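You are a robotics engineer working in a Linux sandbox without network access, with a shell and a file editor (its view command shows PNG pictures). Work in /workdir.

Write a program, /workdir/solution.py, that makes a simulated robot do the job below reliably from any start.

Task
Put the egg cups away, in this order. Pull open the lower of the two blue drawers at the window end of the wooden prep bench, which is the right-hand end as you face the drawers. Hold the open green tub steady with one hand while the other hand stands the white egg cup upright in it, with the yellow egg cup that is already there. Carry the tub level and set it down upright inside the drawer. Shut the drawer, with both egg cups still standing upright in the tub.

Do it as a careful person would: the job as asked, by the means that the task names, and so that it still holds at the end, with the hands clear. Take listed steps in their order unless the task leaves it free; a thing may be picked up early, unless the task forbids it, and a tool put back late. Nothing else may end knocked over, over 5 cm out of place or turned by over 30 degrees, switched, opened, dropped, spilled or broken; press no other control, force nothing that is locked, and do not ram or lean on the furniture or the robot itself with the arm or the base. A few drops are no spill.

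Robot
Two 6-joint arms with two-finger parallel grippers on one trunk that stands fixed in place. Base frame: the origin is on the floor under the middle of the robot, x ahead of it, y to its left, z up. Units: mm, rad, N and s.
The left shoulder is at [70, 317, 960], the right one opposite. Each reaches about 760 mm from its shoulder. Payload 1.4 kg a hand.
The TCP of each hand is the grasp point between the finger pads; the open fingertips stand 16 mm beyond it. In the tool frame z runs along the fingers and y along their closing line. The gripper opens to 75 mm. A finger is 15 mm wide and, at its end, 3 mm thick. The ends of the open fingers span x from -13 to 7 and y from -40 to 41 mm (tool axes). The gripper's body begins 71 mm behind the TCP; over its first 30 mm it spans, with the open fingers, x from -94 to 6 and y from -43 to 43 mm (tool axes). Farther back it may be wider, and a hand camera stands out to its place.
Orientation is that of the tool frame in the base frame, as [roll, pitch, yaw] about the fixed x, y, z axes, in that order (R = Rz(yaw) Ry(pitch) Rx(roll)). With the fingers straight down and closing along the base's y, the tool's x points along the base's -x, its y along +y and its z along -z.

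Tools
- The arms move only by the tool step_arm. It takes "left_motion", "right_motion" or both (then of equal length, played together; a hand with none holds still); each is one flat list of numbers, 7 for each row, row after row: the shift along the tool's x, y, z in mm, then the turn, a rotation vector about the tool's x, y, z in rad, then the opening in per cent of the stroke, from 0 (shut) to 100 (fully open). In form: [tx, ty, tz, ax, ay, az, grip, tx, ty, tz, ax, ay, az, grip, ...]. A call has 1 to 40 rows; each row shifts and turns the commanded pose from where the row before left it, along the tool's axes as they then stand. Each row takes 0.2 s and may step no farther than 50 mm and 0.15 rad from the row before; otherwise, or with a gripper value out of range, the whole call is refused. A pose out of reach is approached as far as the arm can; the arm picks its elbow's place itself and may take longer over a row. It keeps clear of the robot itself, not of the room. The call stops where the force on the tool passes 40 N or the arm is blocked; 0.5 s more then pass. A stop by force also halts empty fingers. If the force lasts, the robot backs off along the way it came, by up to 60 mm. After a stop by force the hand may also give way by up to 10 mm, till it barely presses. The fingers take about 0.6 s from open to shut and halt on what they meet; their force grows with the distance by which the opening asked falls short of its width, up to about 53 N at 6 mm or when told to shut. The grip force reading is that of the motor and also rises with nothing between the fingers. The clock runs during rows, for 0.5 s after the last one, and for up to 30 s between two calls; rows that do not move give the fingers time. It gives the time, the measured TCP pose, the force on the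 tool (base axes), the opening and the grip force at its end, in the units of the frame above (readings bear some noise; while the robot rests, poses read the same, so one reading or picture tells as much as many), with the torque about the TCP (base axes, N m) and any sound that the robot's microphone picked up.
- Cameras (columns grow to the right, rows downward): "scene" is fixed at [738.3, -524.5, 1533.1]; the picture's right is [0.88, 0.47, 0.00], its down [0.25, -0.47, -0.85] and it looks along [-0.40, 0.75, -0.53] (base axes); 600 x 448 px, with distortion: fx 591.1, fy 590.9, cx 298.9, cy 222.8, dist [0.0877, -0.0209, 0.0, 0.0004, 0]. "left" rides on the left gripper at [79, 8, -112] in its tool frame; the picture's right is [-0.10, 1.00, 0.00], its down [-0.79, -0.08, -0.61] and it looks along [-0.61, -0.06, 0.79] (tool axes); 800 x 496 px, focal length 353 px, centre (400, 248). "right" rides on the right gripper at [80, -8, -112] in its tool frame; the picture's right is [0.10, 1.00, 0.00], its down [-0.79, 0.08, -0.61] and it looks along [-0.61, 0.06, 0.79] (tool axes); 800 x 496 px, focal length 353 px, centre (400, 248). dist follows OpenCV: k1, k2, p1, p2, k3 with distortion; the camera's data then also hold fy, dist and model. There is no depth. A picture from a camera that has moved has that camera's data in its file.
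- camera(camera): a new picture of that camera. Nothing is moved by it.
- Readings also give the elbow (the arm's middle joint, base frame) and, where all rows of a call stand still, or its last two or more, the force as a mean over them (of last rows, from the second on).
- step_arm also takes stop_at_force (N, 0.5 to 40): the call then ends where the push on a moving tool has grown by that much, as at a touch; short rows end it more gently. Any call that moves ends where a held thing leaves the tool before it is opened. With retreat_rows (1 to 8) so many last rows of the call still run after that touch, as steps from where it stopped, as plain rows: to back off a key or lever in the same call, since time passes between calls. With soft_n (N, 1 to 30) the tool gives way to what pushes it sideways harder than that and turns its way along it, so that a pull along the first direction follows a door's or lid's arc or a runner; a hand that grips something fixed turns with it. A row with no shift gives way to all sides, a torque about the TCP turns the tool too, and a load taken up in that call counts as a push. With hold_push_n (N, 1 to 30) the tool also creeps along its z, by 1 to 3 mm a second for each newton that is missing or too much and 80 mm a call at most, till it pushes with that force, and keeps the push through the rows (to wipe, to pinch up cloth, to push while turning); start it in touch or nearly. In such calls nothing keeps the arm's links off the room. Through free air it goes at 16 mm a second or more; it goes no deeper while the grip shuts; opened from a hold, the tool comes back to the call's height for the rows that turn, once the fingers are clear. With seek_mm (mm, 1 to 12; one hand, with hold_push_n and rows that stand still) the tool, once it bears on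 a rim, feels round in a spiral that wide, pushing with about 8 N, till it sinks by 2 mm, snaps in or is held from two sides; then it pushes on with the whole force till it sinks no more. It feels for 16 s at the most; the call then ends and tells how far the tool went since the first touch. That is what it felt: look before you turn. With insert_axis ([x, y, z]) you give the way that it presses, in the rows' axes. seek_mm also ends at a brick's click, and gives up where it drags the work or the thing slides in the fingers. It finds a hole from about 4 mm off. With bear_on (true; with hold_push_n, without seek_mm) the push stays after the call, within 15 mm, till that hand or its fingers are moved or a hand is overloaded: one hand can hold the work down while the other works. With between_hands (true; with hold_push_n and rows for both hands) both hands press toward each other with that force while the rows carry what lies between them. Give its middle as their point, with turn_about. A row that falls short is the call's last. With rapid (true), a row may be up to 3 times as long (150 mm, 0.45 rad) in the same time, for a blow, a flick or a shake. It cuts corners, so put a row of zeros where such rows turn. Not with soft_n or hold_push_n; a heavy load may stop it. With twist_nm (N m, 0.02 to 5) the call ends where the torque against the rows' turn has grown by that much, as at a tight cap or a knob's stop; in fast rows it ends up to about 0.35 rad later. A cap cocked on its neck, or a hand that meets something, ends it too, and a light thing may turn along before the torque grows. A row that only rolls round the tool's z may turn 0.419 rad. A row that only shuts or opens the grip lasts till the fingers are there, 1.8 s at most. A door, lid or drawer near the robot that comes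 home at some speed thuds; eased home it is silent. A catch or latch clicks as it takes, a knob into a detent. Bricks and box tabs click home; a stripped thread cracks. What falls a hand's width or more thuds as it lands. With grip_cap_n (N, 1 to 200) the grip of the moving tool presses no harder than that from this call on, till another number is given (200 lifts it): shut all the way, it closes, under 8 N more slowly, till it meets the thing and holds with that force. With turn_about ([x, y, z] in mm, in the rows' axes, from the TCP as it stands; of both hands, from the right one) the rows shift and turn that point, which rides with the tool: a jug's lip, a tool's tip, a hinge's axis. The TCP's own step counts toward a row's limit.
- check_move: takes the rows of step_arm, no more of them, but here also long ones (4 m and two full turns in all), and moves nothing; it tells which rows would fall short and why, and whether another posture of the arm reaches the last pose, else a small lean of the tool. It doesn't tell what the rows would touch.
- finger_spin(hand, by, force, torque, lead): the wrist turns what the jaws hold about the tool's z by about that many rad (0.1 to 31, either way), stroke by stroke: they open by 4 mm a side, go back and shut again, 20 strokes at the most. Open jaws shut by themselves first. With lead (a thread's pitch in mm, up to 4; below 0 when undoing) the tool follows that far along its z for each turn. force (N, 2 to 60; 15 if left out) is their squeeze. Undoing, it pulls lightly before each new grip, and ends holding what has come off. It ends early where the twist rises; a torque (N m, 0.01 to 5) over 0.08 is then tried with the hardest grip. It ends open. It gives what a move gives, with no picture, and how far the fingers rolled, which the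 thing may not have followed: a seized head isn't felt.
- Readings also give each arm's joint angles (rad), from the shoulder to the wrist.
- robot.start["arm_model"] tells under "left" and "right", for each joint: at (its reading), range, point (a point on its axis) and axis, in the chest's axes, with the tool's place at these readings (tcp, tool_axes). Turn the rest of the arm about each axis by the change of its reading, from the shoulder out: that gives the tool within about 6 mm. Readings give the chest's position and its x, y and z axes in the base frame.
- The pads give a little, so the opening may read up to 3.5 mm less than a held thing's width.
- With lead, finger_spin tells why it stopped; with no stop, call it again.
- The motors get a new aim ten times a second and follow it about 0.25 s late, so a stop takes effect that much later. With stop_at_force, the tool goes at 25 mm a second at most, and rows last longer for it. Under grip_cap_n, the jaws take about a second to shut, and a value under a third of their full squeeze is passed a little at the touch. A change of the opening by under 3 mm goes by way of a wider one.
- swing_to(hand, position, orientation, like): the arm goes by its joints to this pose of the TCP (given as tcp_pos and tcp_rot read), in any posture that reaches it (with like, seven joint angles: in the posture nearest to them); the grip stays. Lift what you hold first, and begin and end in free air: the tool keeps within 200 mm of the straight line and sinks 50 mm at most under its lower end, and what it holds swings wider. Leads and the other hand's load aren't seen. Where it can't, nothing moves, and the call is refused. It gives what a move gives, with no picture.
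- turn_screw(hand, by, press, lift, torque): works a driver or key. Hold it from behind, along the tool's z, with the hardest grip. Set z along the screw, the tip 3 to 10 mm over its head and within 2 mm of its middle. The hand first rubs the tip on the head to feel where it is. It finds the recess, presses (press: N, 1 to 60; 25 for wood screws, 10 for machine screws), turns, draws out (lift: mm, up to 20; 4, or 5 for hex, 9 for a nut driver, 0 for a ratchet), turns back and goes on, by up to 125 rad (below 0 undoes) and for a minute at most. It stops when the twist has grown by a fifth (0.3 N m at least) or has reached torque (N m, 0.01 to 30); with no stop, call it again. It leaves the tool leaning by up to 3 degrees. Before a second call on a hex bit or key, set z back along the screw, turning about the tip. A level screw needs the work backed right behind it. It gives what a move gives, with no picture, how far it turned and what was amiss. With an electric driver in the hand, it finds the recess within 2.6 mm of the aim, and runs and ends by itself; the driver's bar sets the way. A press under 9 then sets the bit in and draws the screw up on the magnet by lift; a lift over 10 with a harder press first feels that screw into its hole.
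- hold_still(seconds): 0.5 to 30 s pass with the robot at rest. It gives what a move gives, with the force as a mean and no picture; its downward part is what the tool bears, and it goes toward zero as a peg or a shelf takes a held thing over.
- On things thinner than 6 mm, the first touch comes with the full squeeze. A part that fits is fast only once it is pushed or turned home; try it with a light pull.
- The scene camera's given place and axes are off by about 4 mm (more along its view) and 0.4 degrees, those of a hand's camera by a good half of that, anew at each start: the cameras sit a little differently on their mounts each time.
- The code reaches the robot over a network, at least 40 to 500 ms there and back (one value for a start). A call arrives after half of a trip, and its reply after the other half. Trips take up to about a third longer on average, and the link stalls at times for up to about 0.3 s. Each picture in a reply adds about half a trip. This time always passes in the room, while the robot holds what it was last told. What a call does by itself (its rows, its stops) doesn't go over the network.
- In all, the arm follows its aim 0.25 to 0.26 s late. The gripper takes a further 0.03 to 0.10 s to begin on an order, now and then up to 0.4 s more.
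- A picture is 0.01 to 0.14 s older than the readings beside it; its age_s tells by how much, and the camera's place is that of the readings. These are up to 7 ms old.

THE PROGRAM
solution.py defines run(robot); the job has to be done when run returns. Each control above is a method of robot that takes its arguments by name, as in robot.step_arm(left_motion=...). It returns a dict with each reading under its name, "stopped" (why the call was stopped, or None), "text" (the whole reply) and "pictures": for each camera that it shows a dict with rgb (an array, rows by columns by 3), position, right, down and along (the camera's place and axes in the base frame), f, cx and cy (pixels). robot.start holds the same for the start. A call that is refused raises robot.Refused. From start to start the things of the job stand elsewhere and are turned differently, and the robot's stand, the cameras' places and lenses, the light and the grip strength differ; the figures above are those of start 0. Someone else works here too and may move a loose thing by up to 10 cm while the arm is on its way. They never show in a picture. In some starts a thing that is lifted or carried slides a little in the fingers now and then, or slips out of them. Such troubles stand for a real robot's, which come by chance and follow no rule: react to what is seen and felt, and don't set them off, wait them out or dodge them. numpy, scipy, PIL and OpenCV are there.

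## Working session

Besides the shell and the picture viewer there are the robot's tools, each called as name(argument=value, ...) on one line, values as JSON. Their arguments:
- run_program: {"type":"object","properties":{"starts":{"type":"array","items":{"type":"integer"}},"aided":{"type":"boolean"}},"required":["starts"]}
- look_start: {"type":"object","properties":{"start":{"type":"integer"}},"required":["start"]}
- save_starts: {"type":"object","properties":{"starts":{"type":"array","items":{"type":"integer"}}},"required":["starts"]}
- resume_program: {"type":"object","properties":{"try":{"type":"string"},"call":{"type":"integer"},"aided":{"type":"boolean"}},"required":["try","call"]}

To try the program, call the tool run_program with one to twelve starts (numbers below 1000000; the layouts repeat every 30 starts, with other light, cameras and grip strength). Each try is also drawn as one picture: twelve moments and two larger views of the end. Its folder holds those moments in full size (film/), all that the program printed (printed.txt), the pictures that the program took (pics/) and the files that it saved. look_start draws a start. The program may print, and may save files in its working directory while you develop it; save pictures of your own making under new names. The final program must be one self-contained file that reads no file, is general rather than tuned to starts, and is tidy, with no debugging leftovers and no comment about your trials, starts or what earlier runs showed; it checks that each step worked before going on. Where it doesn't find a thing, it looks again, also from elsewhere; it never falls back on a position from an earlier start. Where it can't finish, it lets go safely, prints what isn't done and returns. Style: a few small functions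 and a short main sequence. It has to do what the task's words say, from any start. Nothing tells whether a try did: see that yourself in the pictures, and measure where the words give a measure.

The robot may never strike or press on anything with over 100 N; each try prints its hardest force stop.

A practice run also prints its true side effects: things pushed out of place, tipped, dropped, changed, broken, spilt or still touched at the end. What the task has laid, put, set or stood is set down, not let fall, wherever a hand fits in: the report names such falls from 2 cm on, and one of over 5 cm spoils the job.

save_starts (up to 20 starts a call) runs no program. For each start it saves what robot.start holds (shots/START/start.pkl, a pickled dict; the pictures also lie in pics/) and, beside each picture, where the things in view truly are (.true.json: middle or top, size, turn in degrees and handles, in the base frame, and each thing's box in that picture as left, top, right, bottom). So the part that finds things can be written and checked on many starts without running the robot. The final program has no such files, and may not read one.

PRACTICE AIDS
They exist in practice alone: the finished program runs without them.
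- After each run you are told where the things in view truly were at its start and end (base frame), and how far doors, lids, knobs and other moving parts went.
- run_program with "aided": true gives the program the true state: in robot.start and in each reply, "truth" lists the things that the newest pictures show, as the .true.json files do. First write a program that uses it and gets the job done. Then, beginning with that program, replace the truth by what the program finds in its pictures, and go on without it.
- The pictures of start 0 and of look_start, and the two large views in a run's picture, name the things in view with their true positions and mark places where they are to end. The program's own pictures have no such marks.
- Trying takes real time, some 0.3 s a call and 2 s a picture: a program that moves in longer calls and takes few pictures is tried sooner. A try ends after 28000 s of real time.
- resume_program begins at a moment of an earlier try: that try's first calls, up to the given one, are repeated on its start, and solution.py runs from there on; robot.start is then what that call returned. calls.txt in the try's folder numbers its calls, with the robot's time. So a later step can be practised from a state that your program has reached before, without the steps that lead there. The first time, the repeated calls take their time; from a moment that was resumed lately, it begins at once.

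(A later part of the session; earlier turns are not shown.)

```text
  #15 40.5 l go [438.9, 559.0, 967.9] lag [-0.  -0.6  3.5] w 74.5 
  [pic 8 left]

start 37: the program ran to its end; ended at 47 s after 26 calls; force stops 0; side effects: none; picture: runs/008_start37/film.png
truly, at the start (base frame, mm): fourth lower bench drawer from the left middle [812.0, -101.0, 619.0], slid to 0.0 (shut 0.0, open 405.0); egg cup middle [635.0, 224.0, 898.0], turned 126.0 degrees; laundry pod tub middle [670.0, -80.0, 907.0], turned 90.0 degrees; pod tub top [670.0, -80.0, 884.0], turned 90.0 degrees; egg cup middle [685.0, -105.0, 902.0], turned 90.0 degrees; third upper bench drawer from the left middle [813.0, 333.0, 754.0], slid to 0.0 (shut 0.0, open 405.0)
truly, at the end (base frame, mm): fourth lower bench drawer from the left middle [812.0, -101.0, 619.0], slid to 0.0 (shut 0.0, open 405.0); egg cup middle [635.0, 224.0, 898.0], turned 126.0 degrees; laundry pod tub middle [670.0, -80.0, 907.0], turned 90.0 degrees; pod tub top [670.0, -80.0, 884.0], turned 90.0 degrees; egg middle [905.0, 167.0, 913.0], turned -84.0 degrees; third upper bench drawer from the left middle [813.0, 333.0, 754.0], slid to 0.0 (shut 0.0, open 405.0); egg middle [905.0, 97.0, 913.0], turned -82.0 degrees; orange half middle [942.0, 308.0, 911.0], turned 90.0 degrees; egg cup middle [685.0, -105.0, 902.0], turned 90.0 degrees; egg middle [959.0, 167.0, 913.0], turned -75.0 degrees; egg tray middle [960.0, 130.0, 888.0], turned 90.0 degrees; egg middle [960.0, 97.0, 913.0], turned -86.0 degrees; water measure middle [910.0, 6.0, 918.0], turned 90.0 degrees; orange half middle [942.0, 405.0, 911.0], turned 90.0 degrees; small board middle [980.0, 360.0, 887.0], turned 90.0 degrees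; egg middle [1014.0, 167.0, 913.0], turned -71.0 degrees
truly, parts that move: fourth lower bench drawer from the left slides from 0 (shut) to 405 (open) mm: 0 at the start, 0 to 0 on the way, 0 at the end; third upper bench drawer from the left slides from 0 (shut) to 405 (open) mm: 0 at the start, 0 to 0 on the way, 0 at the end; fourth upper bench drawer from the left slides from 0 (shut) to 405 (open) mm: 0 at the start, 0 to 0 on the way, 0 at the end
  #1 3.2 l go [290.4, 319.4, 1039.7] lag [ 0.4 -0.6 -0.3] w 74.9 
  #2 6.3 r go [291.8, -320.3, 1040.2] lag [ 1.8 -0.3  0.2] w 75.0 
  [pic 0 scene]
  [pic 1 left]
  [pic 2 right]
[124, 151, 115, 82]
  #3 12.4 r go [498.1, -99.7, 719.4] lag [-2.9  1.   1.3] w 39.9 
  #4 13.6 r go [504.3, -100.4, 718.3] lag [-1.4  1.6  1.3] w 39.9 
  [pic 3 right]
  #5 16.1 r go [561.8, -100.7, 672.5] lag [1.8 1.9 5.7] w 39.9 
  #6 17.2 r go [559.0, -101.3, 667.9] lag [2.2 1.6 5.5] w 39.9 
  [pic 4 right]
  #7 22.9 r go [289.3, -320.5, 1029.4] lag [-0.3  1.4 -5.3] w 39.9 
tub pitch 42
  #8 27.1 r go [631.2, -165.9, 1067.4] lag [-1.9 -1.5 -1.4] w 27.8 
  #9 28.1 r go [631.2, -165.9, 1067.5] lag [-3.5 -4.4  2.7] w 27.8  right hand out of reach, approached as far as the arm can: row 1 (row 1: the arm can't take that pose from this posture; short by 5.0 mm and 0.017 rad)
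  [pic 5 right]
  #10 30.8 r go [668.7, -158.9, 979.0] lag [-1.3  4.1  9. ] w 27.8 
  #11 31.9 r go [670.2, -164.5, 966.0] lag [-1.1  2.6  5. ] w 27.8 
  #12 33.1 r go [671.6, -163.9, 969.9] lag [0.5 1.7 4.9] w 27.8 
  [pic 6 right]
  #13 38.2 r go [294.4, -319.7, 1035.6] lag [3.1 2.3 0.3] w 27.8 
cup pitch 54
  #14 42.0 l go [591.6, 233.3, 1058.0] lag [-2.2  3.3  2.1] w 74.9 
  #15 43.1 l go [592.1, 233.1, 1057.3] lag [-4.3  7.   3.7] w 74.9  left hand out of reach, approached as far as the arm can: row 1 (row 1: the arm can't take that pose from this posture; short by 6.0 mm and 0.017 rad)
  [pic 7 left]
  #16 45.9 l go [623.8, 224.0, 964.7] lag [ 0.5 -1.5 -5.5] w 74.9 
  #17 47.0 l go [622.0, 225.6, 968.0] lag [-0.9 -1.5 -7.7] w 74.9 
  [pic 8 left]

start 39: the program ran to its end; ended at 31 s after 19 calls; force stops 0; side effects: none; picture: runs/008_start39/film.png
truly, at the start (base frame, mm): fourth lower bench drawer from the left middle [712.0, -101.0, 619.0], slid to 0.0 (shut 0.0, open 405.0); egg cup middle [601.0, 160.0, 898.0], turned -116.0 degrees; laundry pod tub middle [570.0, -80.0, 907.0], turned 90.0 degrees; pod tub top [570.0, -80.0, 884.0], turned 90.0 degrees; egg cup middle [585.0, -105.0, 902.0], turned 90.0 degrees; third upper bench drawer from the left middle [713.0, 333.0, 754.0], slid to 0.0 (shut 0.0, open 405.0); fourth upper bench drawer from the left middle [713.0, -101.0, 754.0], slid to 0.0 (shut 0.0, open 405.0); third lower bench drawer from the left middle [712.0, 333.0, 619.0], slid to -0.0 (shut 0.0, open 405.0); egg middle [805.0, 167.0, 913.0], turned -84.0 degrees
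truly, at the end (base frame, mm): egg cup middle [601.0, 160.0, 898.0], turned -116.0 degrees; laundry pod tub middle [570.0, -80.0, 907.0], turned 90.0 degrees; pod tub top [570.0, -80.0, 884.0], turned 90.0 degrees; egg cup middle [585.0, -105.0, 902.0], turned 90.0 degrees; egg middle [805.0, 167.0, 913.0], turned -84.0 degrees; egg middle [805.0, 97.0, 913.0], turned -82.0 degrees; egg middle [859.0, 167.0, 913.0], turned -75.0 degrees; water measure middle [810.0, 6.0, 918.0], turned 90.0 degrees; egg middle [860.0, 97.0, 913.0], turned -86.0 degrees; egg tray middle [860.0, 130.0, 888.0], turned 90.0 degrees; orange half middle [842.0, 308.0, 911.0], turned 90.0 degrees; small plate middle [865.0, -140.0, 889.0], turned 90.0 degrees; egg middle [914.0, 167.0, 913.0], turned -71.0 degrees; egg middle [914.0, 97.0, 913.0], turned -71.0 degrees; orange half middle [842.0, 405.0, 911.0], turned 90.0 degrees; small board middle [880.0, 360.0, 887.0], turned 90.0 degrees
truly, parts that move: fourth lower bench drawer from the left slides from 0 (shut) to 405 (open) mm: 0 at the start, 0 to 0 on the way, 0 at the end; third upper bench drawer from the left slides from 0 (shut) to 405 (open) mm: 0 at the start, 0 to 0 on the way, 0 at the end; fourth upper bench drawer from the left slides from 0 (shut) to 405 (open) mm: 0 at the start, 0 to 0 on the way, 0 at the end; third lower bench drawer from the left slides from 0 (shut) to 405 (open) mm: -0 at the start, -0 to -0 on the way, -0 at the end
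  #1 3.0 l go [291.7, 319.0, 1041.5] lag [ 1.7 -1.   1.5] w 75.0 
  #2 6.1 r go [290.7, -320.2, 1041.4] lag [ 0.7 -0.2  1.4] w 74.8 
  [pic 0 scene]
  [pic 1 left]
  [pic 2 right]
[34, 61, 99, 126]
  #3 11.3 r go [399.8, -98.6, 718.5] lag [-2.3  2.2  1.6] w 39.9 
  [pic 3 right]
  #4 13.5 r go [459.7, -104.0, 669.7] lag [-1.2 -0.8  3.2] w 39.9 
  [pic 4 right]
  #5 18.7 r go [291.1, -319.6, 1035.6] lag [-0.8 -0.2 -2.6] w 39.9 
tub pitch 62
  #6 21.7 r go [517.8, -181.3, 1074.6] lag [-29.5 -18.5  -2.2] w 27.7  right hand out of reach, approached as far as the arm can: row 12 (row 12: joint 4 at its end (1 is at the shoulder); short by 10.0 mm and 0.0 rad)
  [pic 5 right]
  #7 24.1 r go [568.3, -166.2, 969.8] lag [-1.7 -3.2 -0.2] w 27.7 
  [pic 6 right]
  #8 25.5 r go [559.7, -163.3, 1014.8] lag [267.3 153.7 -26.8] w 27.7  right hand out of reach, approached as far as the arm can: row 3 (row 3: the arm can't take that pose from this posture; short by 7.0 mm and 0.0 rad)
cup pitch 58
  #9 28.9 l go [559.4, 173.9, 1059.6] lag [-4.   3.6  2.7] w 75.0  left hand out of reach, approached as far as the arm can: row 14 (row 14: the arm can't take that pose from this posture; short by 5.0 mm and 0.0 rad)
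  [pic 7 left]
  #10 31.3 l go [588.0, 162.2, 973.5] lag [-2.7 -0.5  2.5] w 75.0 
  [pic 8 left]

start 41: the program ran to its end; ended at 41 s after 26 calls; force stops 0; side effects: none; picture: runs/008_start41/film.png
truly, at the start (base frame, mm): fourth lower bench drawer from the left middle [681.0, 467.0, 619.0], slid to 0.0 (shut 0.0, open 405.0); egg cup middle [458.0, 583.0, 898.0], turned 92.0 degrees; laundry pod tub middle [566.0, 382.0, 907.0], turned 135.0 degrees; pod tub top [566.0, 382.0, 884.0], turned 135.0 degrees; third upper bench drawer from the left middle [374.0, 775.0, 754.0], slid to 0.0 (shut 0.0, open 405.0); third lower bench drawer from the left middle [374.0, 774.0, 619.0], slid to -0.0 (shut 0.0, open 405.0); egg middle [557.0, 723.0, 913.0], turned -39.0 degrees; orange half middle [484.0, 849.0, 911.0], turned 135.0 degrees
truly, at the end (base frame, mm): fourth lower bench drawer from the left middle [681.0, 467.0, 619.0], slid to 0.0 (shut 0.0, open 405.0); egg cup middle [458.0, 583.0, 898.0], turned 92.0 degrees; laundry pod tub middle [566.0, 382.0, 907.0], turned 135.0 degrees; pod tub top [566.0, 382.0, 884.0], turned 135.0 degrees; egg middle [557.0, 723.0, 913.0], turned -39.0 degrees; egg middle [606.0, 673.0, 913.0], turned -37.0 degrees; water measure middle [675.0, 612.0, 918.0], turned 135.0 degrees; egg middle [596.0, 761.0, 913.0], turned -30.0 degrees; egg middle [645.0, 712.0, 913.0], turned -41.0 degrees; egg tray middle [622.0, 735.0, 888.0], turned 135.0 degrees; egg cup middle [594.0, 375.0, 902.0], turned 135.0 degrees; orange half middle [484.0, 849.0, 911.0], turned 135.0 degrees; egg middle [634.0, 800.0, 913.0], turned -26.0 degrees; egg middle [684.0, 750.0, 913.0], turned -26.0 degrees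; third upper bench drawer from the left middle [374.0, 775.0, 754.0], slid to 0.0 (shut 0.0, open 405.0); fourth upper bench drawer from the left middle [681.0, 468.0, 754.0], slid to 0.0 (shut 0.0, open 405.0)
truly, parts that move: fourth lower bench drawer from the left slides from 0 (shut) to 405 (open) mm: 0 at the start, 0 to 0 on the way, 0 at the end; third upper bench drawer from the left slides from 0 (shut) to 405 (open) mm: 0 at the start, 0 to 0 on the way, 0 at the end; third lower bench drawer from the left slides from 0 (shut) to 405 (open) mm: -0 at the start, -0 to -0 on the way, -0 at the end; fourth upper bench drawer from the left slides from 0 (shut) to 405 (open) mm: 0 at the start, 0 to 0 on the way, 0 at the end
  #1 4.1 l go [287.2, 320.0, 1036.4] lag [-2.8  0.  -3.6] w 75.1 
  #2 7.1 r go [290.9, -320.1, 1041.2] lag [ 0.9 -0.1  1.2] w 74.9 
  [pic 0 scene]
  [pic 1 left]
  [pic 2 right]
[101, 107, 115, 121]
  #3 11.8 l go [467.8, 245.4, 725.9] lag [ 3.1 -3.5  4. ] w 39.8 
  #4 12.8 l go [458.6, 250.8, 715.9] lag [-0.3 -1.7  1.6] w 39.8 
  #5 13.8 l go [462.6, 250.0, 718.6] lag [ 0.4 -0.6  1.9] w 39.8 
  [pic 3 left]
  #6 16.0 l go [500.6, 289.3, 670.0] lag [-0.4  0.3  3.8] w 39.8 
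  [pic 4 left]
  #7 21.0 l go [287.4, 320.4, 1028.0] lag [-0.2  0.7 -4.6] w 39.8 
tub pitch 62
  #8 24.0 l go [490.8, 420.4, 1080.6] lag [-0.1 -3.   1.9] w 28.0 
  #9 25.0 l go [490.9, 424.5, 1076.8] lag [ 0.1 -2.6  4.5] w 28.0 
  [pic 5 left]
  #10 27.4 l go [508.5, 442.0, 970.3] lag [ 1.3 -1.3  4.8] w 28.0 
  [pic 6 left]
  #11 31.4 l go [289.6, 323.4, 1032.3] lag [3.7 2.1 0.7] w 28.0 
cup pitch 60
  #12 34.8 l go [425.4, 556.6, 1061.3] lag [-0.4 -4.   2.4] w 74.7 
  #13 35.8 l go [429.4, 564.4, 1060.0] lag [-0.5 -2.3  2.8] w 74.7 
  [pic 7 left]
  #14 38.2 l go [449.8, 578.9, 975.9] lag [-0.5 -0.6  7.3] w 74.7 
  #15 39.1 l go [449.8, 578.1, 967.3] lag [-0.6  0.3  3.3] w 74.7 
  #16 40.2 l go [449.2, 576.7, 967.0] lag [-1.2 -0.2 -1. ] w 74.7 
  #17 41.1 l go [450.6, 577.5, 973.8] lag [-0.5  0.1  1.5] w 74.7 
  [pic 8 left]

start 44: the program ran to its end; ended at 44 s after 24 calls; force stops 0; side effects: none; picture: runs/008_start44/film.png
truly, at the start (base frame, mm): fourth lower bench drawer from the left middle [575.0, 503.0, 619.0], slid to 0.0 (shut 0.0, open 405.0); egg cup middle [477.0, 556.0, 898.0], turned -39.0 degrees; laundry pod tub middle [460.0, 417.0, 907.0], turned 135.0 degrees; pod tub top [460.0, 417.0, 884.0], turned 135.0 degrees; third upper bench drawer from the left middle [268.0, 810.0, 754.0], slid to 0.0 (shut 0.0, open 405.0); egg cup middle [488.0, 410.0, 902.0], turned 135.0 degrees; egg middle [451.0, 758.0, 913.0], turned -39.0 degrees; egg middle [500.0, 708.0, 913.0], turned -37.0 degrees; third lower bench drawer from the left middle [268.0, 810.0, 619.0], slid to -0.0 (shut 0.0, open 405.0); orange half middle [378.0, 884.0, 911.0], turned 135.0 degrees; egg middle [490.0, 797.0, 913.0], turned -30.0 degrees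; egg tray middle [516.0, 771.0, 888.0], turned 135.0 degrees; water measure middle [569.0, 648.0, 918.0], turned 135.0 degrees; egg middle [539.0, 748.0, 913.0], turned -41.0 degrees; fourth upper bench drawer from the left middle [575.0, 503.0, 754.0], slid to 0.0 (shut 0.0, open 405.0); orange half middle [309.0, 952.0, 911.0], turned 135.0 degrees
truly, at the end (base frame, mm): fourth lower bench drawer from the left middle [575.0, 503.0, 619.0], slid to 0.0 (shut 0.0, open 405.0); egg cup middle [477.0, 556.0, 898.0], turned -39.0 degrees; laundry pod tub middle [460.0, 417.0, 907.0], turned 135.0 degrees; pod tub top [460.0, 417.0, 884.0], turned 135.0 degrees; water measure middle [569.0, 648.0, 918.0], turned 135.0 degrees; egg cup middle [488.0, 410.0, 902.0], turned 135.0 degrees; egg middle [500.0, 708.0, 913.0], turned -37.0 degrees; egg middle [451.0, 758.0, 913.0], turned -39.0 degrees; egg middle [539.0, 748.0, 913.0], turned -41.0 degrees; egg tray middle [516.0, 771.0, 888.0], turned 135.0 degrees; egg middle [490.0, 797.0, 913.0], turned -30.0 degrees; fourth upper bench drawer from the left middle [575.0, 503.0, 754.0], slid to 0.0 (shut 0.0, open 405.0); small plate middle [711.0, 583.0, 889.0], turned 135.0 degrees; egg middle [578.0, 786.0, 913.0], turned -26.0 degrees; egg middle [528.0, 835.0, 913.0], turned -26.0 degrees; third upper bench drawer from the left middle [268.0, 810.0, 754.0], slid to 0.0 (shut 0.0, open 405.0)
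truly, parts that move: fourth lower bench drawer from the left slides from 0 (shut) to 405 (open) mm: 0 at the start, 0 to 0 on the way, 0 at the end; third upper bench drawer from the left slides from 0 (shut) to 405 (open) mm: 0 at the start, 0 to 0 on the way, 0 at the end; third lower bench drawer from the left slides from 0 (shut) to 405 (open) mm: -0 at the start, -0 to -0 on the way, -0 at the end; fourth upper bench drawer from the left slides from 0 (shut) to 405 (open) mm: 0 at the start, 0 to 0 on the way, 0 at the end
  #1 4.2 l go [286.8, 320.6, 1038.2] lag [-3.2  0.6 -1.8] w 75.1 
  #2 7.4 r go [290.5, -319.7, 1039.3] lag [ 0.5  0.3 -0.7] w 75.2 
  [pic 0 scene]
  [pic 1 left]
  [pic 2 right]
[66, 85, 106, 122]
  #3 13.1 l go [358.4, 281.9, 722.2] lag [-0.7 -1.4  2.1] w 40.0 
  #4 14.3 l go [355.0, 284.2, 718.5] lag [-1.7 -1.2  2.3] w 40.0 
  [pic 3 left]
  #5 17.0 l go [397.2, 324.4, 670.5] lag [ 0.2 -0.1  4.7] w 40.0 
  [pic 4 left]
  #6 22.1 l go [286.7, 319.8, 1033.3] lag [ 0.1 -0.9 -0.2] w 40.0 
tub pitch 62
  #7 25.3 l go [383.3, 455.0, 1074.5] lag [-1.3 -5.   0.2] w 27.9 
  #8 26.6 l go [384.8, 460.2, 1073.4] lag [-1.3 -3.9 -0.6] w 27.9 
  [pic 5 left]
  #9 29.5 l go [404.0, 477.4, 975.7] lag [ 1.4 -2.2  5.1] w 27.9 
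  #10 30.7 l go [401.2, 475.9, 968.6] lag [ 1.3 -2.   3.7] w 27.9 
  [pic 6 left]
  #11 35.0 l go [290.3, 325.1, 1035.7] lag [4.8 2.5 1.2] w 27.9 
cup pitch 60
  #12 38.5 l go [442.7, 532.0, 1061.5] lag [ 0.3 -3.2  3.1] w 74.9 
  #13 39.7 l go [448.2, 538.1, 1059.0] lag [ 1.4 -2.8  2.5] w 74.9 
  [pic 7 left]
  #14 42.6 l go [466.6, 553.1, 976.7] lag [-0.5 -0.4  7.8] w 74.9 
  #15 43.8 l go [467.6, 551.7, 970.3] lag [-1.4  0.5  6.8] w 74.9 
  [pic 8 left]

start 49: the program ran to its end; ended at 42 s after 21 calls; force stops 0; side effects: none; picture: runs/008_start49/film.png
truly, at the start (base frame, mm): fourth lower bench drawer from the left middle [762.0, -51.0, 619.0], slid to 0.0 (shut 0.0, open 405.0); egg cup middle [742.0, 108.0, 898.0], turned 15.0 degrees; laundry pod tub middle [620.0, -30.0, 907.0], turned 90.0 degrees; pod tub top [620.0, -30.0, 884.0], turned 90.0 degrees; egg cup middle [635.0, -55.0, 902.0], turned 90.0 degrees; third upper bench drawer from the left middle [763.0, 383.0, 754.0], slid to 0.0 (shut 0.0, open 405.0)
truly, at the end (base frame, mm): fourth lower bench drawer from the left middle [762.0, -51.0, 619.0], slid to 0.0 (shut 0.0, open 405.0); egg cup middle [742.0, 108.0, 898.0], turned 15.0 degrees; laundry pod tub middle [620.0, -30.0, 907.0], turned 90.0 degrees; pod tub top [620.0, -30.0, 884.0], turned 90.0 degrees; egg cup middle [635.0, -55.0, 902.0], turned 90.0 degrees; egg middle [855.0, 147.0, 913.0], turned -82.0 degrees; egg middle [855.0, 217.0, 913.0], turned -84.0 degrees; water measure middle [860.0, 56.0, 918.0], turned 90.0 degrees; egg middle [910.0, 147.0, 913.0], turned -86.0 degrees; egg middle [909.0, 217.0, 913.0], turned -75.0 degrees; egg tray middle [910.0, 180.0, 888.0], turned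 90.0 degrees; egg middle [964.0, 147.0, 913.0], turned -71.0 degrees; fourth upper bench drawer from the left middle [763.0, -51.0, 754.0], slid to 0.0 (shut 0.0, open 405.0); egg middle [964.0, 217.0, 913.0], turned -71.0 degrees; orange half middle [892.0, 358.0, 911.0], turned 90.0 degrees; small plate middle [915.0, -90.0, 889.0], turned 90.0 degrees
truly, parts that move: fourth lower bench drawer from the left slides from 0 (shut) to 405 (open) mm: 0 at the start, 0 to 0 on the way, 0 at the end; third upper bench drawer from the left slides from 0 (shut) to 405 (open) mm: 0 at the start, 0 to 0 on the way, 0 at the end; fourth upper bench drawer from the left slides from 0 (shut) to 405 (open) mm: 0 at the start, 0 to 0 on the way, 0 at the end
  #1 3.2 l go [289.8, 319.9, 1039.4] lag [-0.2 -0.1 -0.6] w 75.1 
  #2 6.5 r go [291.4, -319.3, 1041.1] lag [1.4 0.7 1.1] w 75.1 
  [pic 0 scene]
  [pic 1 left]
  [pic 2 right]
[82, 110, 122, 92]
  #3 13.7 r go [451.2, -48.1, 721.4] lag [-0.2  3.6  4.2] w 40.0 
  #4 15.0 r go [451.4, -52.7, 716.6] lag [-1.6  1.9  2.5] w 40.0 
  [pic 3 right]
  #5 17.9 r go [509.9, -51.6, 670.9] lag [-0.3  1.3  5.3] w 40.0 
  [pic 4 right]
  #6 24.3 r go [291.6, -320.0, 1033.6] lag [-0.1  0.6 -2.2] w 40.0 
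tub pitch 50
  #7 28.1 r go [566.7, -131.5, 1071.8] lag [-21.3 -17.9   1.3] w 27.9  right hand out of reach, approached as far as the arm can: row 15 (row 15: the arm can't take that pose from this posture; short by 19.0 mm and 0.017 rad)
  [pic 5 right]
  #8 31.2 r go [615.6, -113.4, 966.6] lag [-4.4 -0.4 -3.4] w 27.9 
  #9 32.5 r go [622.4, -112.0, 970.3] lag [-2.   0.6 -3.1] w 27.9 
  [pic 6 right]
  #10 34.8 r go [604.4, -114.0, 1020.4] lag [311.  205.9 -23.8] w 27.9  right hand out of reach, approached as far as the arm can: row 4 (row 4: the arm can't take that pose from this posture; short by 28.0 mm and 0.0 rad)
cup pitch 36
  #11 39.3 l go [664.5, 136.4, 1034.4] lag [-23.2  13.   -6.3] w 75.1  left hand out of reach, approached as far as the arm can: row 17 (row 17: the arm is stretched; short by 16.0 mm and 0.017 rad)
  [pic 7 left]
  #12 41.5 l go [675.7, 132.3, 1027.3] lag [-50.7  19.9  61.5] w 75.1  left hand out of reach, approached as far as the arm can: row 3 (row 3: the arm is stretched; short by 20.0 mm and 0.0 rad)
  [pic 8 left]

start 51: the program ran to its end; ended at 36 s after 21 calls; force stops 0; side effects: none; picture: runs/008_start51/film.png
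truly, at the start (base frame, mm): fourth lower bench drawer from the left middle [762.0, -101.0, 619.0], slid to 0.0 (shut 0.0, open 405.0); egg cup middle [764.0, 63.0, 898.0], turned 165.0 degrees; laundry pod tub middle [620.0, -80.0, 907.0], turned 90.0 degrees; pod tub top [620.0, -80.0, 884.0], turned 90.0 degrees; egg cup middle [635.0, -105.0, 902.0], turned 90.0 degrees; third upper bench drawer from the left middle [763.0, 333.0, 754.0], slid to 0.0 (shut 0.0, open 405.0); fourth upper bench drawer from the left middle [763.0, -101.0, 754.0], slid to 0.0 (shut 0.0, open 405.0)
truly, at the end (base frame, mm): fourth lower bench drawer from the left middle [762.0, -101.0, 619.0], slid to 0.0 (shut 0.0, open 405.0); egg cup middle [764.0, 63.0, 898.0], turned 165.0 degrees; laundry pod tub middle [620.0, -80.0, 907.0], turned 90.0 degrees; pod tub top [620.0, -80.0, 884.0], turned 90.0 degrees; egg cup middle [635.0, -105.0, 902.0], turned 90.0 degrees; egg middle [855.0, 97.0, 913.0], turned -82.0 degrees; egg middle [855.0, 167.0, 913.0], turned -84.0 degrees; water measure middle [860.0, 6.0, 918.0], turned 90.0 degrees; fourth upper bench drawer from the left middle [763.0, -101.0, 754.0], slid to 0.0 (shut 0.0, open 405.0); egg middle [910.0, 97.0, 913.0], turned -86.0 degrees; egg middle [909.0, 167.0, 913.0], turned -75.0 degrees; egg tray middle [910.0, 130.0, 888.0], turned 90.0 degrees; small plate middle [915.0, -140.0, 889.0], turned 90.0 degrees; orange half middle [892.0, 308.0, 911.0], turned 90.0 degrees; egg middle [964.0, 97.0, 913.0], turned -71.0 degrees; egg middle [964.0, 167.0, 913.0], turned -71.0 degrees
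truly, parts that move: fourth lower bench drawer from the left slides from 0 (shut) to 405 (open) mm: 0 at the start, 0 to 0 on the way, 0 at the end; third upper bench drawer from the left slides from 0 (shut) to 405 (open) mm: 0 at the start, 0 to 0 on the way, 0 at the end; fourth upper bench drawer from the left slides from 0 (shut) to 405 (open) mm: 0 at the start, 0 to 0 on the way, 0 at the end
  #1 3.1 l go [291.1, 320.2, 1040.9] lag [1.1 0.2 0.9] w 75.0 
  #2 6.2 r go [291.8, -321.7, 1040.9] lag [ 1.8 -1.7  0.9] w 75.5 
  [pic 0 scene]
  [pic 1 left]
  [pic 2 right]
[79, 105, 145, 121]
  #3 11.9 r go [447.5, -98.8, 719.6] lag [-3.5  0.5  2.2] w 40.1 
  #4 13.0 r go [453.8, -101.8, 718.3] lag [-2.5 -0.3  2.2] w 40.1 
  [pic 3 right]
  #5 15.4 r go [512.0, -97.5, 672.6] lag [0.9 3.2 6.7] w 40.1 
  #6 16.5 r go [511.2, -99.3, 668.1] lag [3.5 4.9 6.7] w 40.1 
  [pic 4 right]
  #7 22.1 r go [288.3, -327.0, 1031.4] lag [ 0.  -0.4 -2.8] w 40.1 
tub pitch 54
  #8 25.4 r go [559.1, -181.6, 1074.0] lag [-31.5 -19.    0.7] w 27.9  right hand out of reach, approached as far as the arm can: row 13 (row 13: the arm can't take that pose from this posture; short by 8.0 mm and 0.0 rad)
  [pic 5 right]
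  #9 28.2 r go [620.6, -163.5, 968.2] lag [ 0.6 -0.5 -1.8] w 27.9 
  [pic 6 right]
  #10 29.9 r go [611.0, -163.5, 1008.0] lag [319.8 157.7 -34.7] w 27.9  right hand out of reach, approached as far as the arm can: row 3 (row 3: the arm can't take that pose from this posture; short by 19.0 mm and 0.0 rad)
cup pitch 36
  #11 34.1 l go [644.9, 119.1, 1021.9] lag [-64.3  38.2 -17.3] w 75.0  left hand out of reach, approached as far as the arm can: row 17 (row 17: the arm is stretched; short by 20.0 mm and 0.017 rad)
  [pic 7 left]
  #12 35.5 l go [652.4, 115.6, 1044.9] lag [-96.3  47.4  79.1] w 75.0  left hand out of reach, approached as far as the arm can: row 2 (row 2: the arm is stretched; short by 16.0 mm and 0.017 rad)
  [pic 8 left]

start 52: the program ran to its end; ended at 43 s after 20 calls; force stops 0; side effects: none; picture: runs/008_start52/film.png
truly, at the start (base frame, mm): fourth lower bench drawer from the left middle [712.0, -51.0, 619.0], slid to 0.0 (shut 0.0, open 405.0); egg cup middle [678.0, 206.0, 898.0], turned -90.0 degrees; laundry pod tub middle [570.0, -30.0, 907.0], turned 90.0 degrees; pod tub top [570.0, -30.0, 884.0], turned 90.0 degrees; egg cup middle [585.0, -55.0, 902.0], turned 90.0 degrees; third upper bench drawer from the left middle [713.0, 383.0, 754.0], slid to 0.0 (shut 0.0, open 405.0); egg middle [805.0, 217.0, 913.0], turned -84.0 degrees; third lower bench drawer from the left middle [712.0, 383.0, 619.0], slid to -0.0 (shut 0.0, open 405.0); fourth upper bench drawer from the left middle [713.0, -51.0, 754.0], slid to 0.0 (shut 0.0, open 405.0); egg middle [805.0, 147.0, 913.0], turned -82.0 degrees
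truly, at the end (base frame, mm): egg cup middle [678.0, 206.0, 898.0], turned -90.0 degrees; laundry pod tub middle [570.0, -30.0, 907.0], turned 90.0 degrees; pod tub top [570.0, -30.0, 884.0], turned 90.0 degrees; egg cup middle [585.0, -55.0, 902.0], turned 90.0 degrees; egg middle [805.0, 217.0, 913.0], turned -84.0 degrees; egg middle [805.0, 147.0, 913.0], turned -82.0 degrees; egg middle [859.0, 217.0, 913.0], turned -75.0 degrees; egg middle [860.0, 147.0, 913.0], turned -86.0 degrees; egg tray middle [860.0, 180.0, 888.0], turned 90.0 degrees; water measure middle [810.0, 56.0, 918.0], turned 90.0 degrees; orange half middle [842.0, 358.0, 911.0], turned 90.0 degrees; egg middle [914.0, 217.0, 913.0], turned -71.0 degrees; egg middle [914.0, 147.0, 913.0], turned -71.0 degrees; small board middle [880.0, 410.0, 887.0], turned 90.0 degrees; orange half middle [922.0, 362.0, 911.0], turned 90.0 degrees; orange half middle [842.0, 455.0, 911.0], turned 90.0 degrees
truly, parts that move: fourth lower bench drawer from the left slides from 0 (shut) to 405 (open) mm: 0 at the start, 0 to 0 on the way, 0 at the end; third upper bench drawer from the left slides from 0 (shut) to 405 (open) mm: 0 at the start, 0 to 0 on the way, 0 at the end; third lower bench drawer from the left slides from 0 (shut) to 405 (open) mm: -0 at the start, -0 to -0 on the way, -0 at the end; fourth upper bench drawer from the left slides from 0 (shut) to 405 (open) mm: 0 at the start, 0 to 0 on the way, 0 at the end
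  #1 3.3 l go [291.2, 319.5, 1041.3] lag [ 1.2 -0.5  1.3] w 75.0 
  #2 6.7 r go [289.6, -318.8, 1040.1] lag [-0.4  1.2  0.1] w 75.1 
  [pic 0 scene]
  [pic 1 left]
  [pic 2 right]
[36, 66, 104, 126]
  #3 14.1 r go [402.0, -49.2, 720.5] lag [-1.2  3.   2.3] w 39.7 
  [pic 3 right]
  #4 17.3 r go [458.7, -54.4, 669.2] lag [-1.1 -0.4  3.4] w 39.7 
  [pic 4 right]
  #5 23.9 r go [287.7, -317.9, 1034.2] lag [-3.   0.5 -2.5] w 39.7 
tub pitch 60
  #6 27.7 r go [519.0, -140.2, 1075.0] lag [-29.  -26.7  -0.8] w 28.0  right hand out of reach, approached as far as the arm can: row 13 (row 13: joint 4 at its end (1 is at the shoulder); short by 21.0 mm and 0.017 rad)
  [pic 5 right]
  #7 31.0 r go [558.3, -117.4, 967.9] lag [-11.7  -4.4  -2.1] w 28.0 
  #8 32.4 r go [570.7, -112.7, 968.4] lag [-11.   -4.1  -3.7] w 28.0 
  [pic 6 right]
  #9 34.7 r go [564.9, -114.1, 993.6] lag [264.3 200.6 -50.2] w 28.0  right hand out of reach, approached as far as the arm can: row 3 (row 3: the arm can't take that pose from this posture; short by 28.0 mm and 0.0 rad)
cup pitch 44
  #10 38.9 l go [627.5, 216.0, 1050.6] lag [0.5 1.9 4.3] w 75.0 
  [pic 7 left]
  #11 42.3 l go [660.6, 208.8, 969.2] lag [-2.7  2.6  5.6] w 75.0 
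  [pic 8 left]

start 56: the program ran to its end; ended at 41 s after 26 calls; force stops 0; side effects: none; picture: runs/008_start56/film.png
truly, at the start (base frame, mm): fourth lower bench drawer from the left middle [646.0, 503.0, 619.0], slid to 0.0 (shut 0.0, open 405.0); egg cup middle [476.0, 616.0, 898.0], turned 88.0 degrees; laundry pod tub middle [530.0, 417.0, 907.0], turned 135.0 degrees; pod tub top [530.0, 417.0, 884.0], turned 135.0 degrees; third upper bench drawer from the left middle [339.0, 810.0, 754.0], slid to 0.0 (shut 0.0, open 405.0); third lower bench drawer from the left middle [339.0, 810.0, 619.0], slid to -0.0 (shut 0.0, open 405.0); egg middle [522.0, 758.0, 913.0], turned -39.0 degrees; egg cup middle [559.0, 410.0, 902.0], turned 135.0 degrees; orange half middle [448.0, 884.0, 911.0], turned 135.0 degrees; egg middle [571.0, 708.0, 913.0], turned -37.0 degrees
truly, at the end (base frame, mm): fourth lower bench drawer from the left middle [646.0, 503.0, 619.0], slid to 0.0 (shut 0.0, open 405.0); egg cup middle [476.0, 616.0, 898.0], turned 88.0 degrees; laundry pod tub middle [530.0, 417.0, 907.0], turned 135.0 degrees; pod tub top [530.0, 417.0, 884.0], turned 135.0 degrees; egg middle [571.0, 708.0, 913.0], turned -37.0 degrees; egg middle [522.0, 758.0, 913.0], turned -39.0 degrees; water measure middle [639.0, 648.0, 918.0], turned 135.0 degrees; egg middle [610.0, 748.0, 913.0], turned -41.0 degrees; egg middle [560.0, 797.0, 913.0], turned -30.0 degrees; egg tray middle [587.0, 771.0, 888.0], turned 135.0 degrees; egg cup middle [559.0, 410.0, 902.0], turned 135.0 degrees; egg middle [648.0, 786.0, 913.0], turned -26.0 degrees; egg middle [599.0, 835.0, 913.0], turned -26.0 degrees; orange half middle [448.0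, 884.0, 911.0], turned 135.0 degrees; fourth upper bench drawer from the left middle [646.0, 503.0, 754.0], slid to 0.0 (shut 0.0, open 405.0); third upper bench drawer from the left middle [339.0, 810.0, 754.0], slid to 0.0 (shut 0.0, open 405.0)
truly, parts that move: fourth lower bench drawer from the left slides from 0 (shut) to 405 (open) mm: 0 at the start, 0 to 0 on the way, 0 at the end; third upper bench drawer from the left slides from 0 (shut) to 405 (open) mm: 0 at the start, 0 to 0 on the way, 0 at the end; third lower bench drawer from the left slides from 0 (shut) to 405 (open) mm: -0 at the start, -0 to -0 on the way, -0 at the end; fourth upper bench drawer from the left slides from 0 (shut) to 405 (open) mm: 0 at the start, 0 to 0 on the way, 0 at the end
  #1 4.1 l go [287.0, 320.4, 1037.0] lag [-3.   0.4 -3. ] w 75.1 
  #2 7.1 r go [290.5, -319.2, 1040.1] lag [0.5 0.8 0.1] w 75.0 
  [pic 0 scene]
  [pic 1 left]
  [pic 2 right]
[103, 111, 121, 128]
  #3 11.7 l go [429.5, 281.1, 722.4] lag [-0.4 -2.4  1.1] w 40.0 
  #4 12.7 l go [428.8, 283.6, 718.9] lag [ 1.4 -2.8  1.7] w 40.0 
  [pic 3 left]
  #5 14.9 l go [464.6, 325.5, 670.7] lag [-0.3 -0.6  4.3] w 40.0 
  [pic 4 left]
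  #6 19.7 l go [287.1, 321.7, 1030.1] lag [-0.2  0.7 -2.6] w 40.0 
tub pitch 62
  #7 22.7 l go [453.5, 455.3, 1078.8] lag [-1.4 -3.1  2.1] w 27.8 
  #8 23.7 l go [455.3, 460.4, 1074.5] lag [-0.9 -1.8  2.4] w 27.8 
  [pic 5 left]
  #9 26.1 l go [472.9, 476.4, 974.4] lag [ 0.7 -1.1  6.8] w 27.8 
  #10 27.1 l go [470.9, 476.0, 968.7] lag [ 0.3 -0.8  5.5] w 27.8 
  [pic 6 left]
  #11 31.0 l go [289.3, 324.3, 1032.5] lag [2.6 3.1 1. ] w 27.8 
cup pitch 60
  #12 34.6 l go [446.8, 590.9, 1069.4] lag [ 1.3 -0.8 10.8] w 75.0 
  #13 35.6 l go [445.7, 593.5, 1054.2] lag [-1.1 -2.2  5.4] w 75.0 
  #14 36.6 l go [448.7, 596.1, 1050.4] lag [-0.6 -0.9 -3.9] w 75.0 
  #15 37.6 l go [449.7, 596.7, 1057.7] lag [ 1.   1.  -5.8] w 75.0 
  [pic 7 left]
  #16 39.8 l go [465.8, 610.2, 978.1] lag [-1.2  1.2  1. ] w 75.0 
  #17 40.8 l go [466.9, 609.5, 973.5] lag [-2.4  0.8  3.2] w 75.0 
  [pic 8 left]

start 59: the program ran to its end; ended at 37 s after 25 calls; force stops 0; side effects: none; picture: runs/008_start59/film.png
truly, at the start (base frame, mm): fourth lower bench drawer from the left middle [812.0, -151.0, 619.0], slid to 0.0 (shut 0.0, open 405.0); egg cup middle [648.0, 78.0, 898.0], turned 73.0 degrees; laundry pod tub middle [670.0, -130.0, 907.0], turned 90.0 degrees; pod tub top [670.0, -130.0, 884.0], turned 90.0 degrees; egg cup middle [685.0, -155.0, 902.0], turned 90.0 degrees; third upper bench drawer from the left middle [813.0, 283.0, 754.0], slid to 0.0 (shut 0.0, open 405.0)
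truly, at the end (base frame, mm): fourth lower bench drawer from the left middle [812.0, -151.0, 619.0], slid to 0.0 (shut 0.0, open 405.0); egg cup middle [648.0, 78.0, 898.0], turned 73.0 degrees; laundry pod tub middle [670.0, -130.0, 907.0], turned 90.0 degrees; pod tub top [670.0, -130.0, 884.0], turned 90.0 degrees; egg cup middle [685.0, -155.0, 902.0], turned 90.0 degrees; egg middle [905.0, 47.0, 913.0], turned -82.0 degrees; egg middle [905.0, 117.0, 913.0], turned -84.0 degrees; water measure middle [910.0, -44.0, 918.0], turned 90.0 degrees; fourth upper bench drawer from the left middle [813.0, -151.0, 754.0], slid to 0.0 (shut 0.0, open 405.0); egg middle [959.0, 117.0, 913.0], turned -75.0 degrees; egg middle [960.0, 47.0, 913.0], turned -86.0 degrees; egg tray middle [960.0, 80.0, 888.0], turned 90.0 degrees; small plate middle [965.0, -190.0, 889.0], turned 90.0 degrees; third upper bench drawer from the left middle [813.0, 283.0, 754.0], slid to 0.0 (shut 0.0, open 405.0); orange half middle [942.0, 258.0, 911.0], turned 90.0 degrees; batter jug middle [980.0, -360.0, 940.0], turned 180.0 degrees
truly, parts that move: fourth lower bench drawer from the left slides from 0 (shut) to 405 (open) mm: 0 at the start, 0 to 0 on the way, 0 at the end; third upper bench drawer from the left slides from 0 (shut) to 405 (open) mm: 0 at the start, 0 to 0 on the way, 0 at the end; fourth upper bench drawer from the left slides from 0 (shut) to 405 (open) mm: 0 at the start, 0 to 0 on the way, 0 at the end
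  #1 3.0 l go [290.9, 318.4, 1040.4] lag [ 0.9 -1.6  0.4] w 75.1 
  #2 6.0 r go [290.4, -320.0, 1040.9] lag [0.4 0.  0.9] w 75.2 
  [pic 0 scene]
  [pic 1 left]
  [pic 2 right]
[119, 146, 139, 105]
  #3 10.9 r go [501.9, -148.5, 719.7] lag [-0.5  2.5  2.3] w 40.0 
  [pic 3 right]
  #4 13.0 r go [561.2, -150.0, 672.4] lag [2.1 3.5 6.6] w 40.0 
  #5 14.0 r go [560.5, -150.9, 669.1] lag [4.1 3.6 7.6] w 40.0 
  [pic 4 right]
  #6 19.1 r go [285.6, -323.5, 1030.4] lag [-0.7  0.1 -2.9] w 40.0 
tub pitch 46
  #7 22.6 r go [618.6, -218.3, 1073.2] lag [-17.4  -5.2   4.3] w 28.4  right hand out of reach, approached as far as the arm can: row 15 (row 15: the arm can't take that pose from this posture; short by 12.0 mm and 0.017 rad)
  [pic 5 right]
  #8 24.9 r go [662.5, -213.4, 966.8] lag [-7.5 -0.4 -3.2] w 28.4 
  #9 25.9 r go [671.5, -213.2, 970.8] lag [-6.  -0.6 -2.4] w 28.4 
  [pic 6 right]
  #10 27.4 r go [653.1, -215.4, 1017.4] lag [356.7 104.  -25.9] w 28.4  right hand out of reach, approached as far as the arm can: row 4 (row 4: the arm can't take that pose from this posture; short by 27.0 mm and 0.0 rad)
cup pitch 42
  #11 31.3 l go [595.7, 101.2, 1048.2] lag [-2.7  3.2  2.8] w 75.1 
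  #12 32.3 l go [602.0, 94.3, 1046.6] lag [-0.1  1.2  3.5] w 75.1 
  [pic 7 left]
  #13 34.4 l go [633.4, 82.5, 972.4] lag [-0.8  0.4  8.5] w 75.1 
  #14 35.3 l go [633.5, 83.2, 960.7] lag [-1.4  0.4  1.9] w 75.1 
  #15 36.3 l go [634.3, 82.8, 962.3] lag [-1.2 -0.1 -3.2] w 75.1 
  #16 37.2 l go [634.6, 83.0, 963.9] lag [-0.6 -0.3 -6.7] w 75.1 
  [pic 8 left]
```

```bash
cd /workdir && cat > dev/logm.py <<'EOF'
import sys,pickle,glob,cv2
from PIL import Image,ImageDraw
# usage: logm.py cols scale run:idx,idx ...
cols,sc=int(sys.argv[1]),float(sys.argv[2]); L=[]
for a in sys.argv[3:]:
    run,_,ids=a.partition(':')
    for d in sorted(glob.glob('runs/'+run)):
        X=pickle.load(open(d+'/log.pkl','rb'))
        L+=[(d[5:],X[int(i)]) for i in (ids.split(',') if ids else range(len(X))) if int(i)<len(X)]
w,h=int(800*sc),int(496*sc); M=Image.new('RGB',(w*cols,h*((len(L)+cols-1)//cols)))
for k,(d,x) in enumerate(L):
    im=Image.fromarray(cv2.imdecode(x[2]['rgb'],1)); im=im.resize((int(im.width*sc),int(im.height*sc)),Image.LANCZOS); ImageDraw.Draw(im).text((4,4),d+' '+x[0],fill=(255,0,0)); M.paste(im,((k%cols)*w,(k//cols)*h))
M.save('dev/m.png')
EOF
python dev/logm.py 4 0.5 '008_start3[0179]:0,1,2,3' '008_start44:0,1,2,3' '008_start59:0,1,2,3'
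```

```text
(no output)
```

View /workdir/dev/m.png

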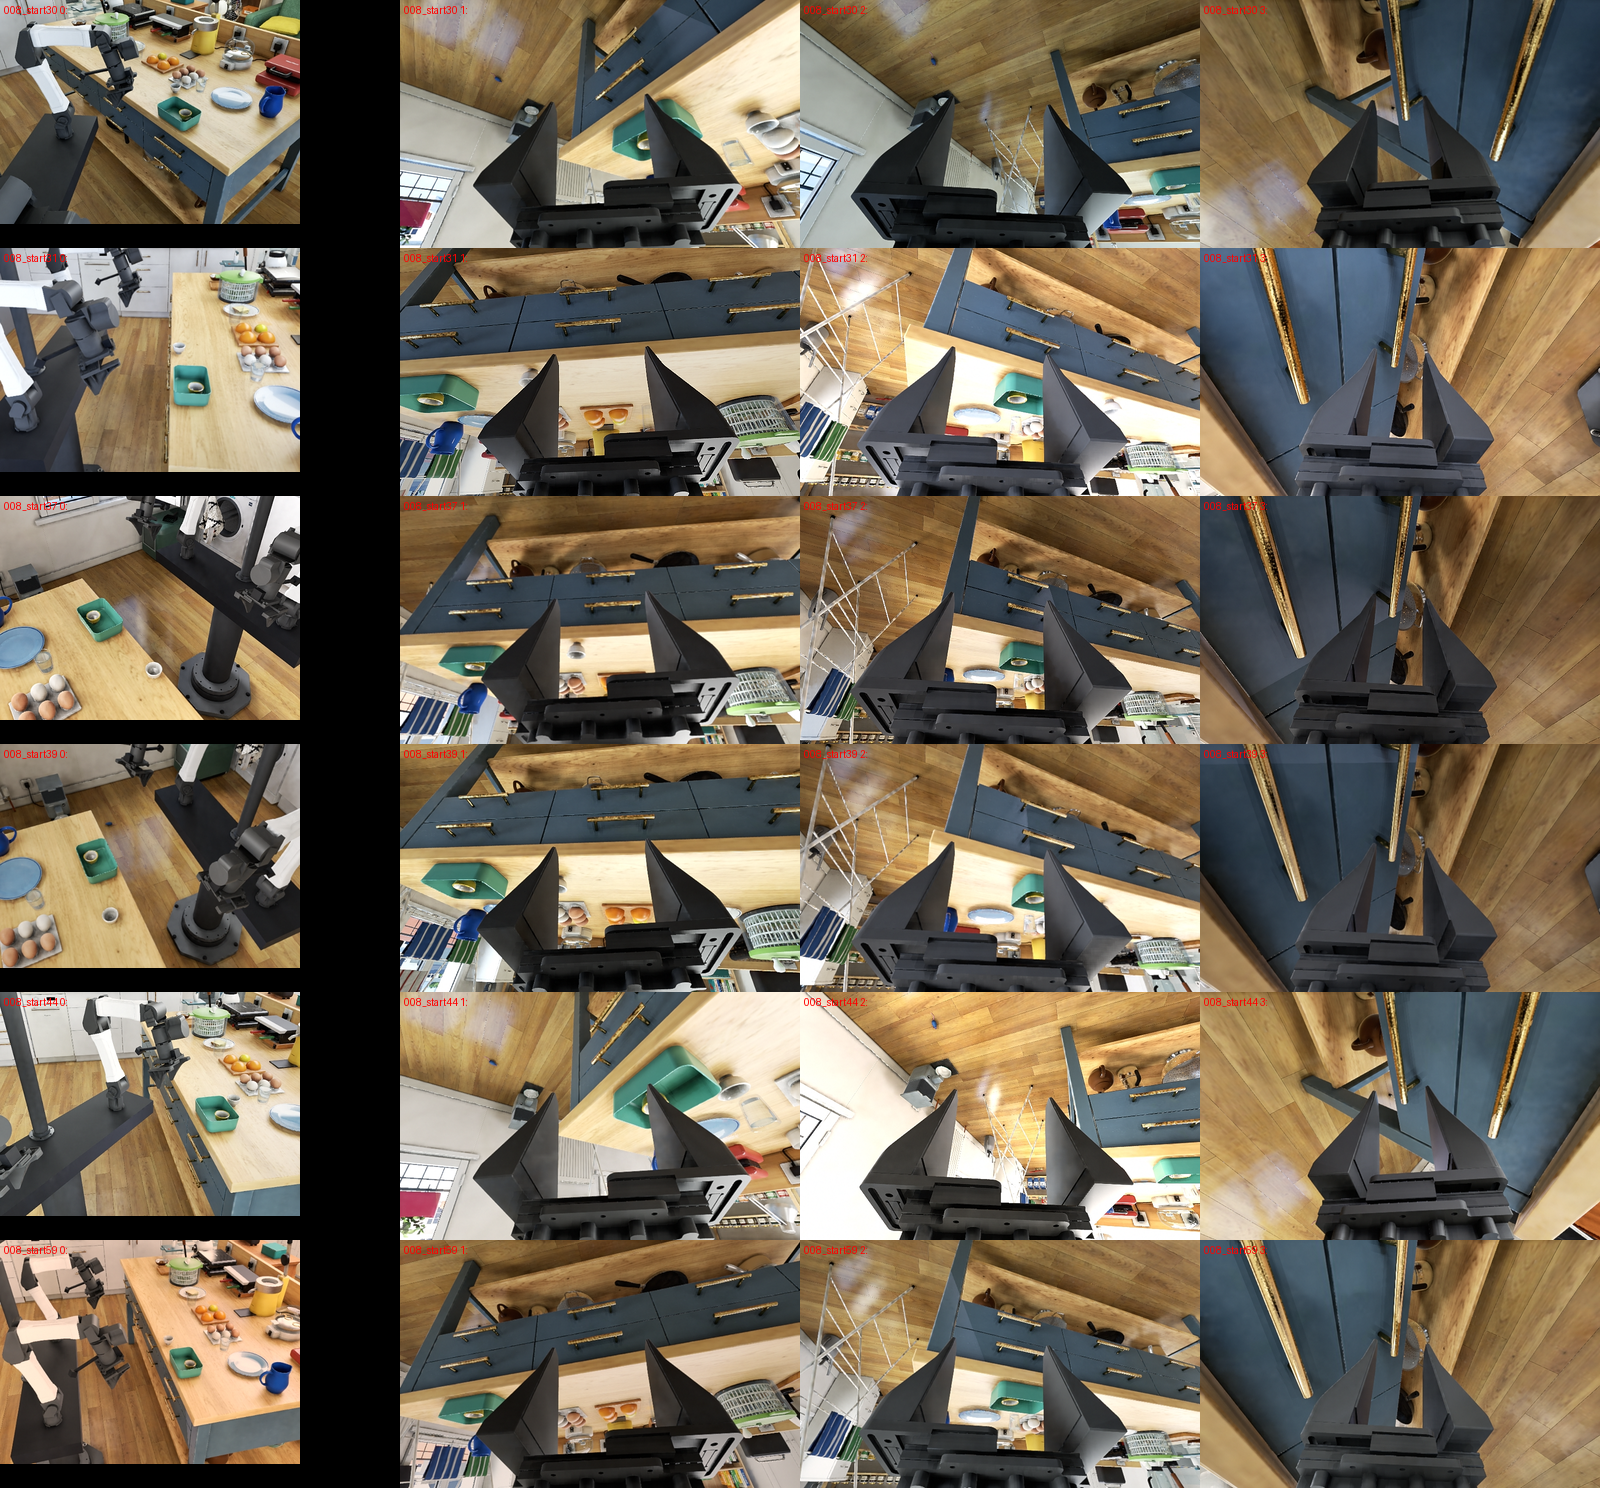

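```bash
cd /workdir && python dev/logm.py 5 0.42 '008_start3[0179]:4,5,6,7,8' '008_start44:4,5,6,7,8' '008_start5[29]:4,5,6,7,8'
```

```text
(no output)
```

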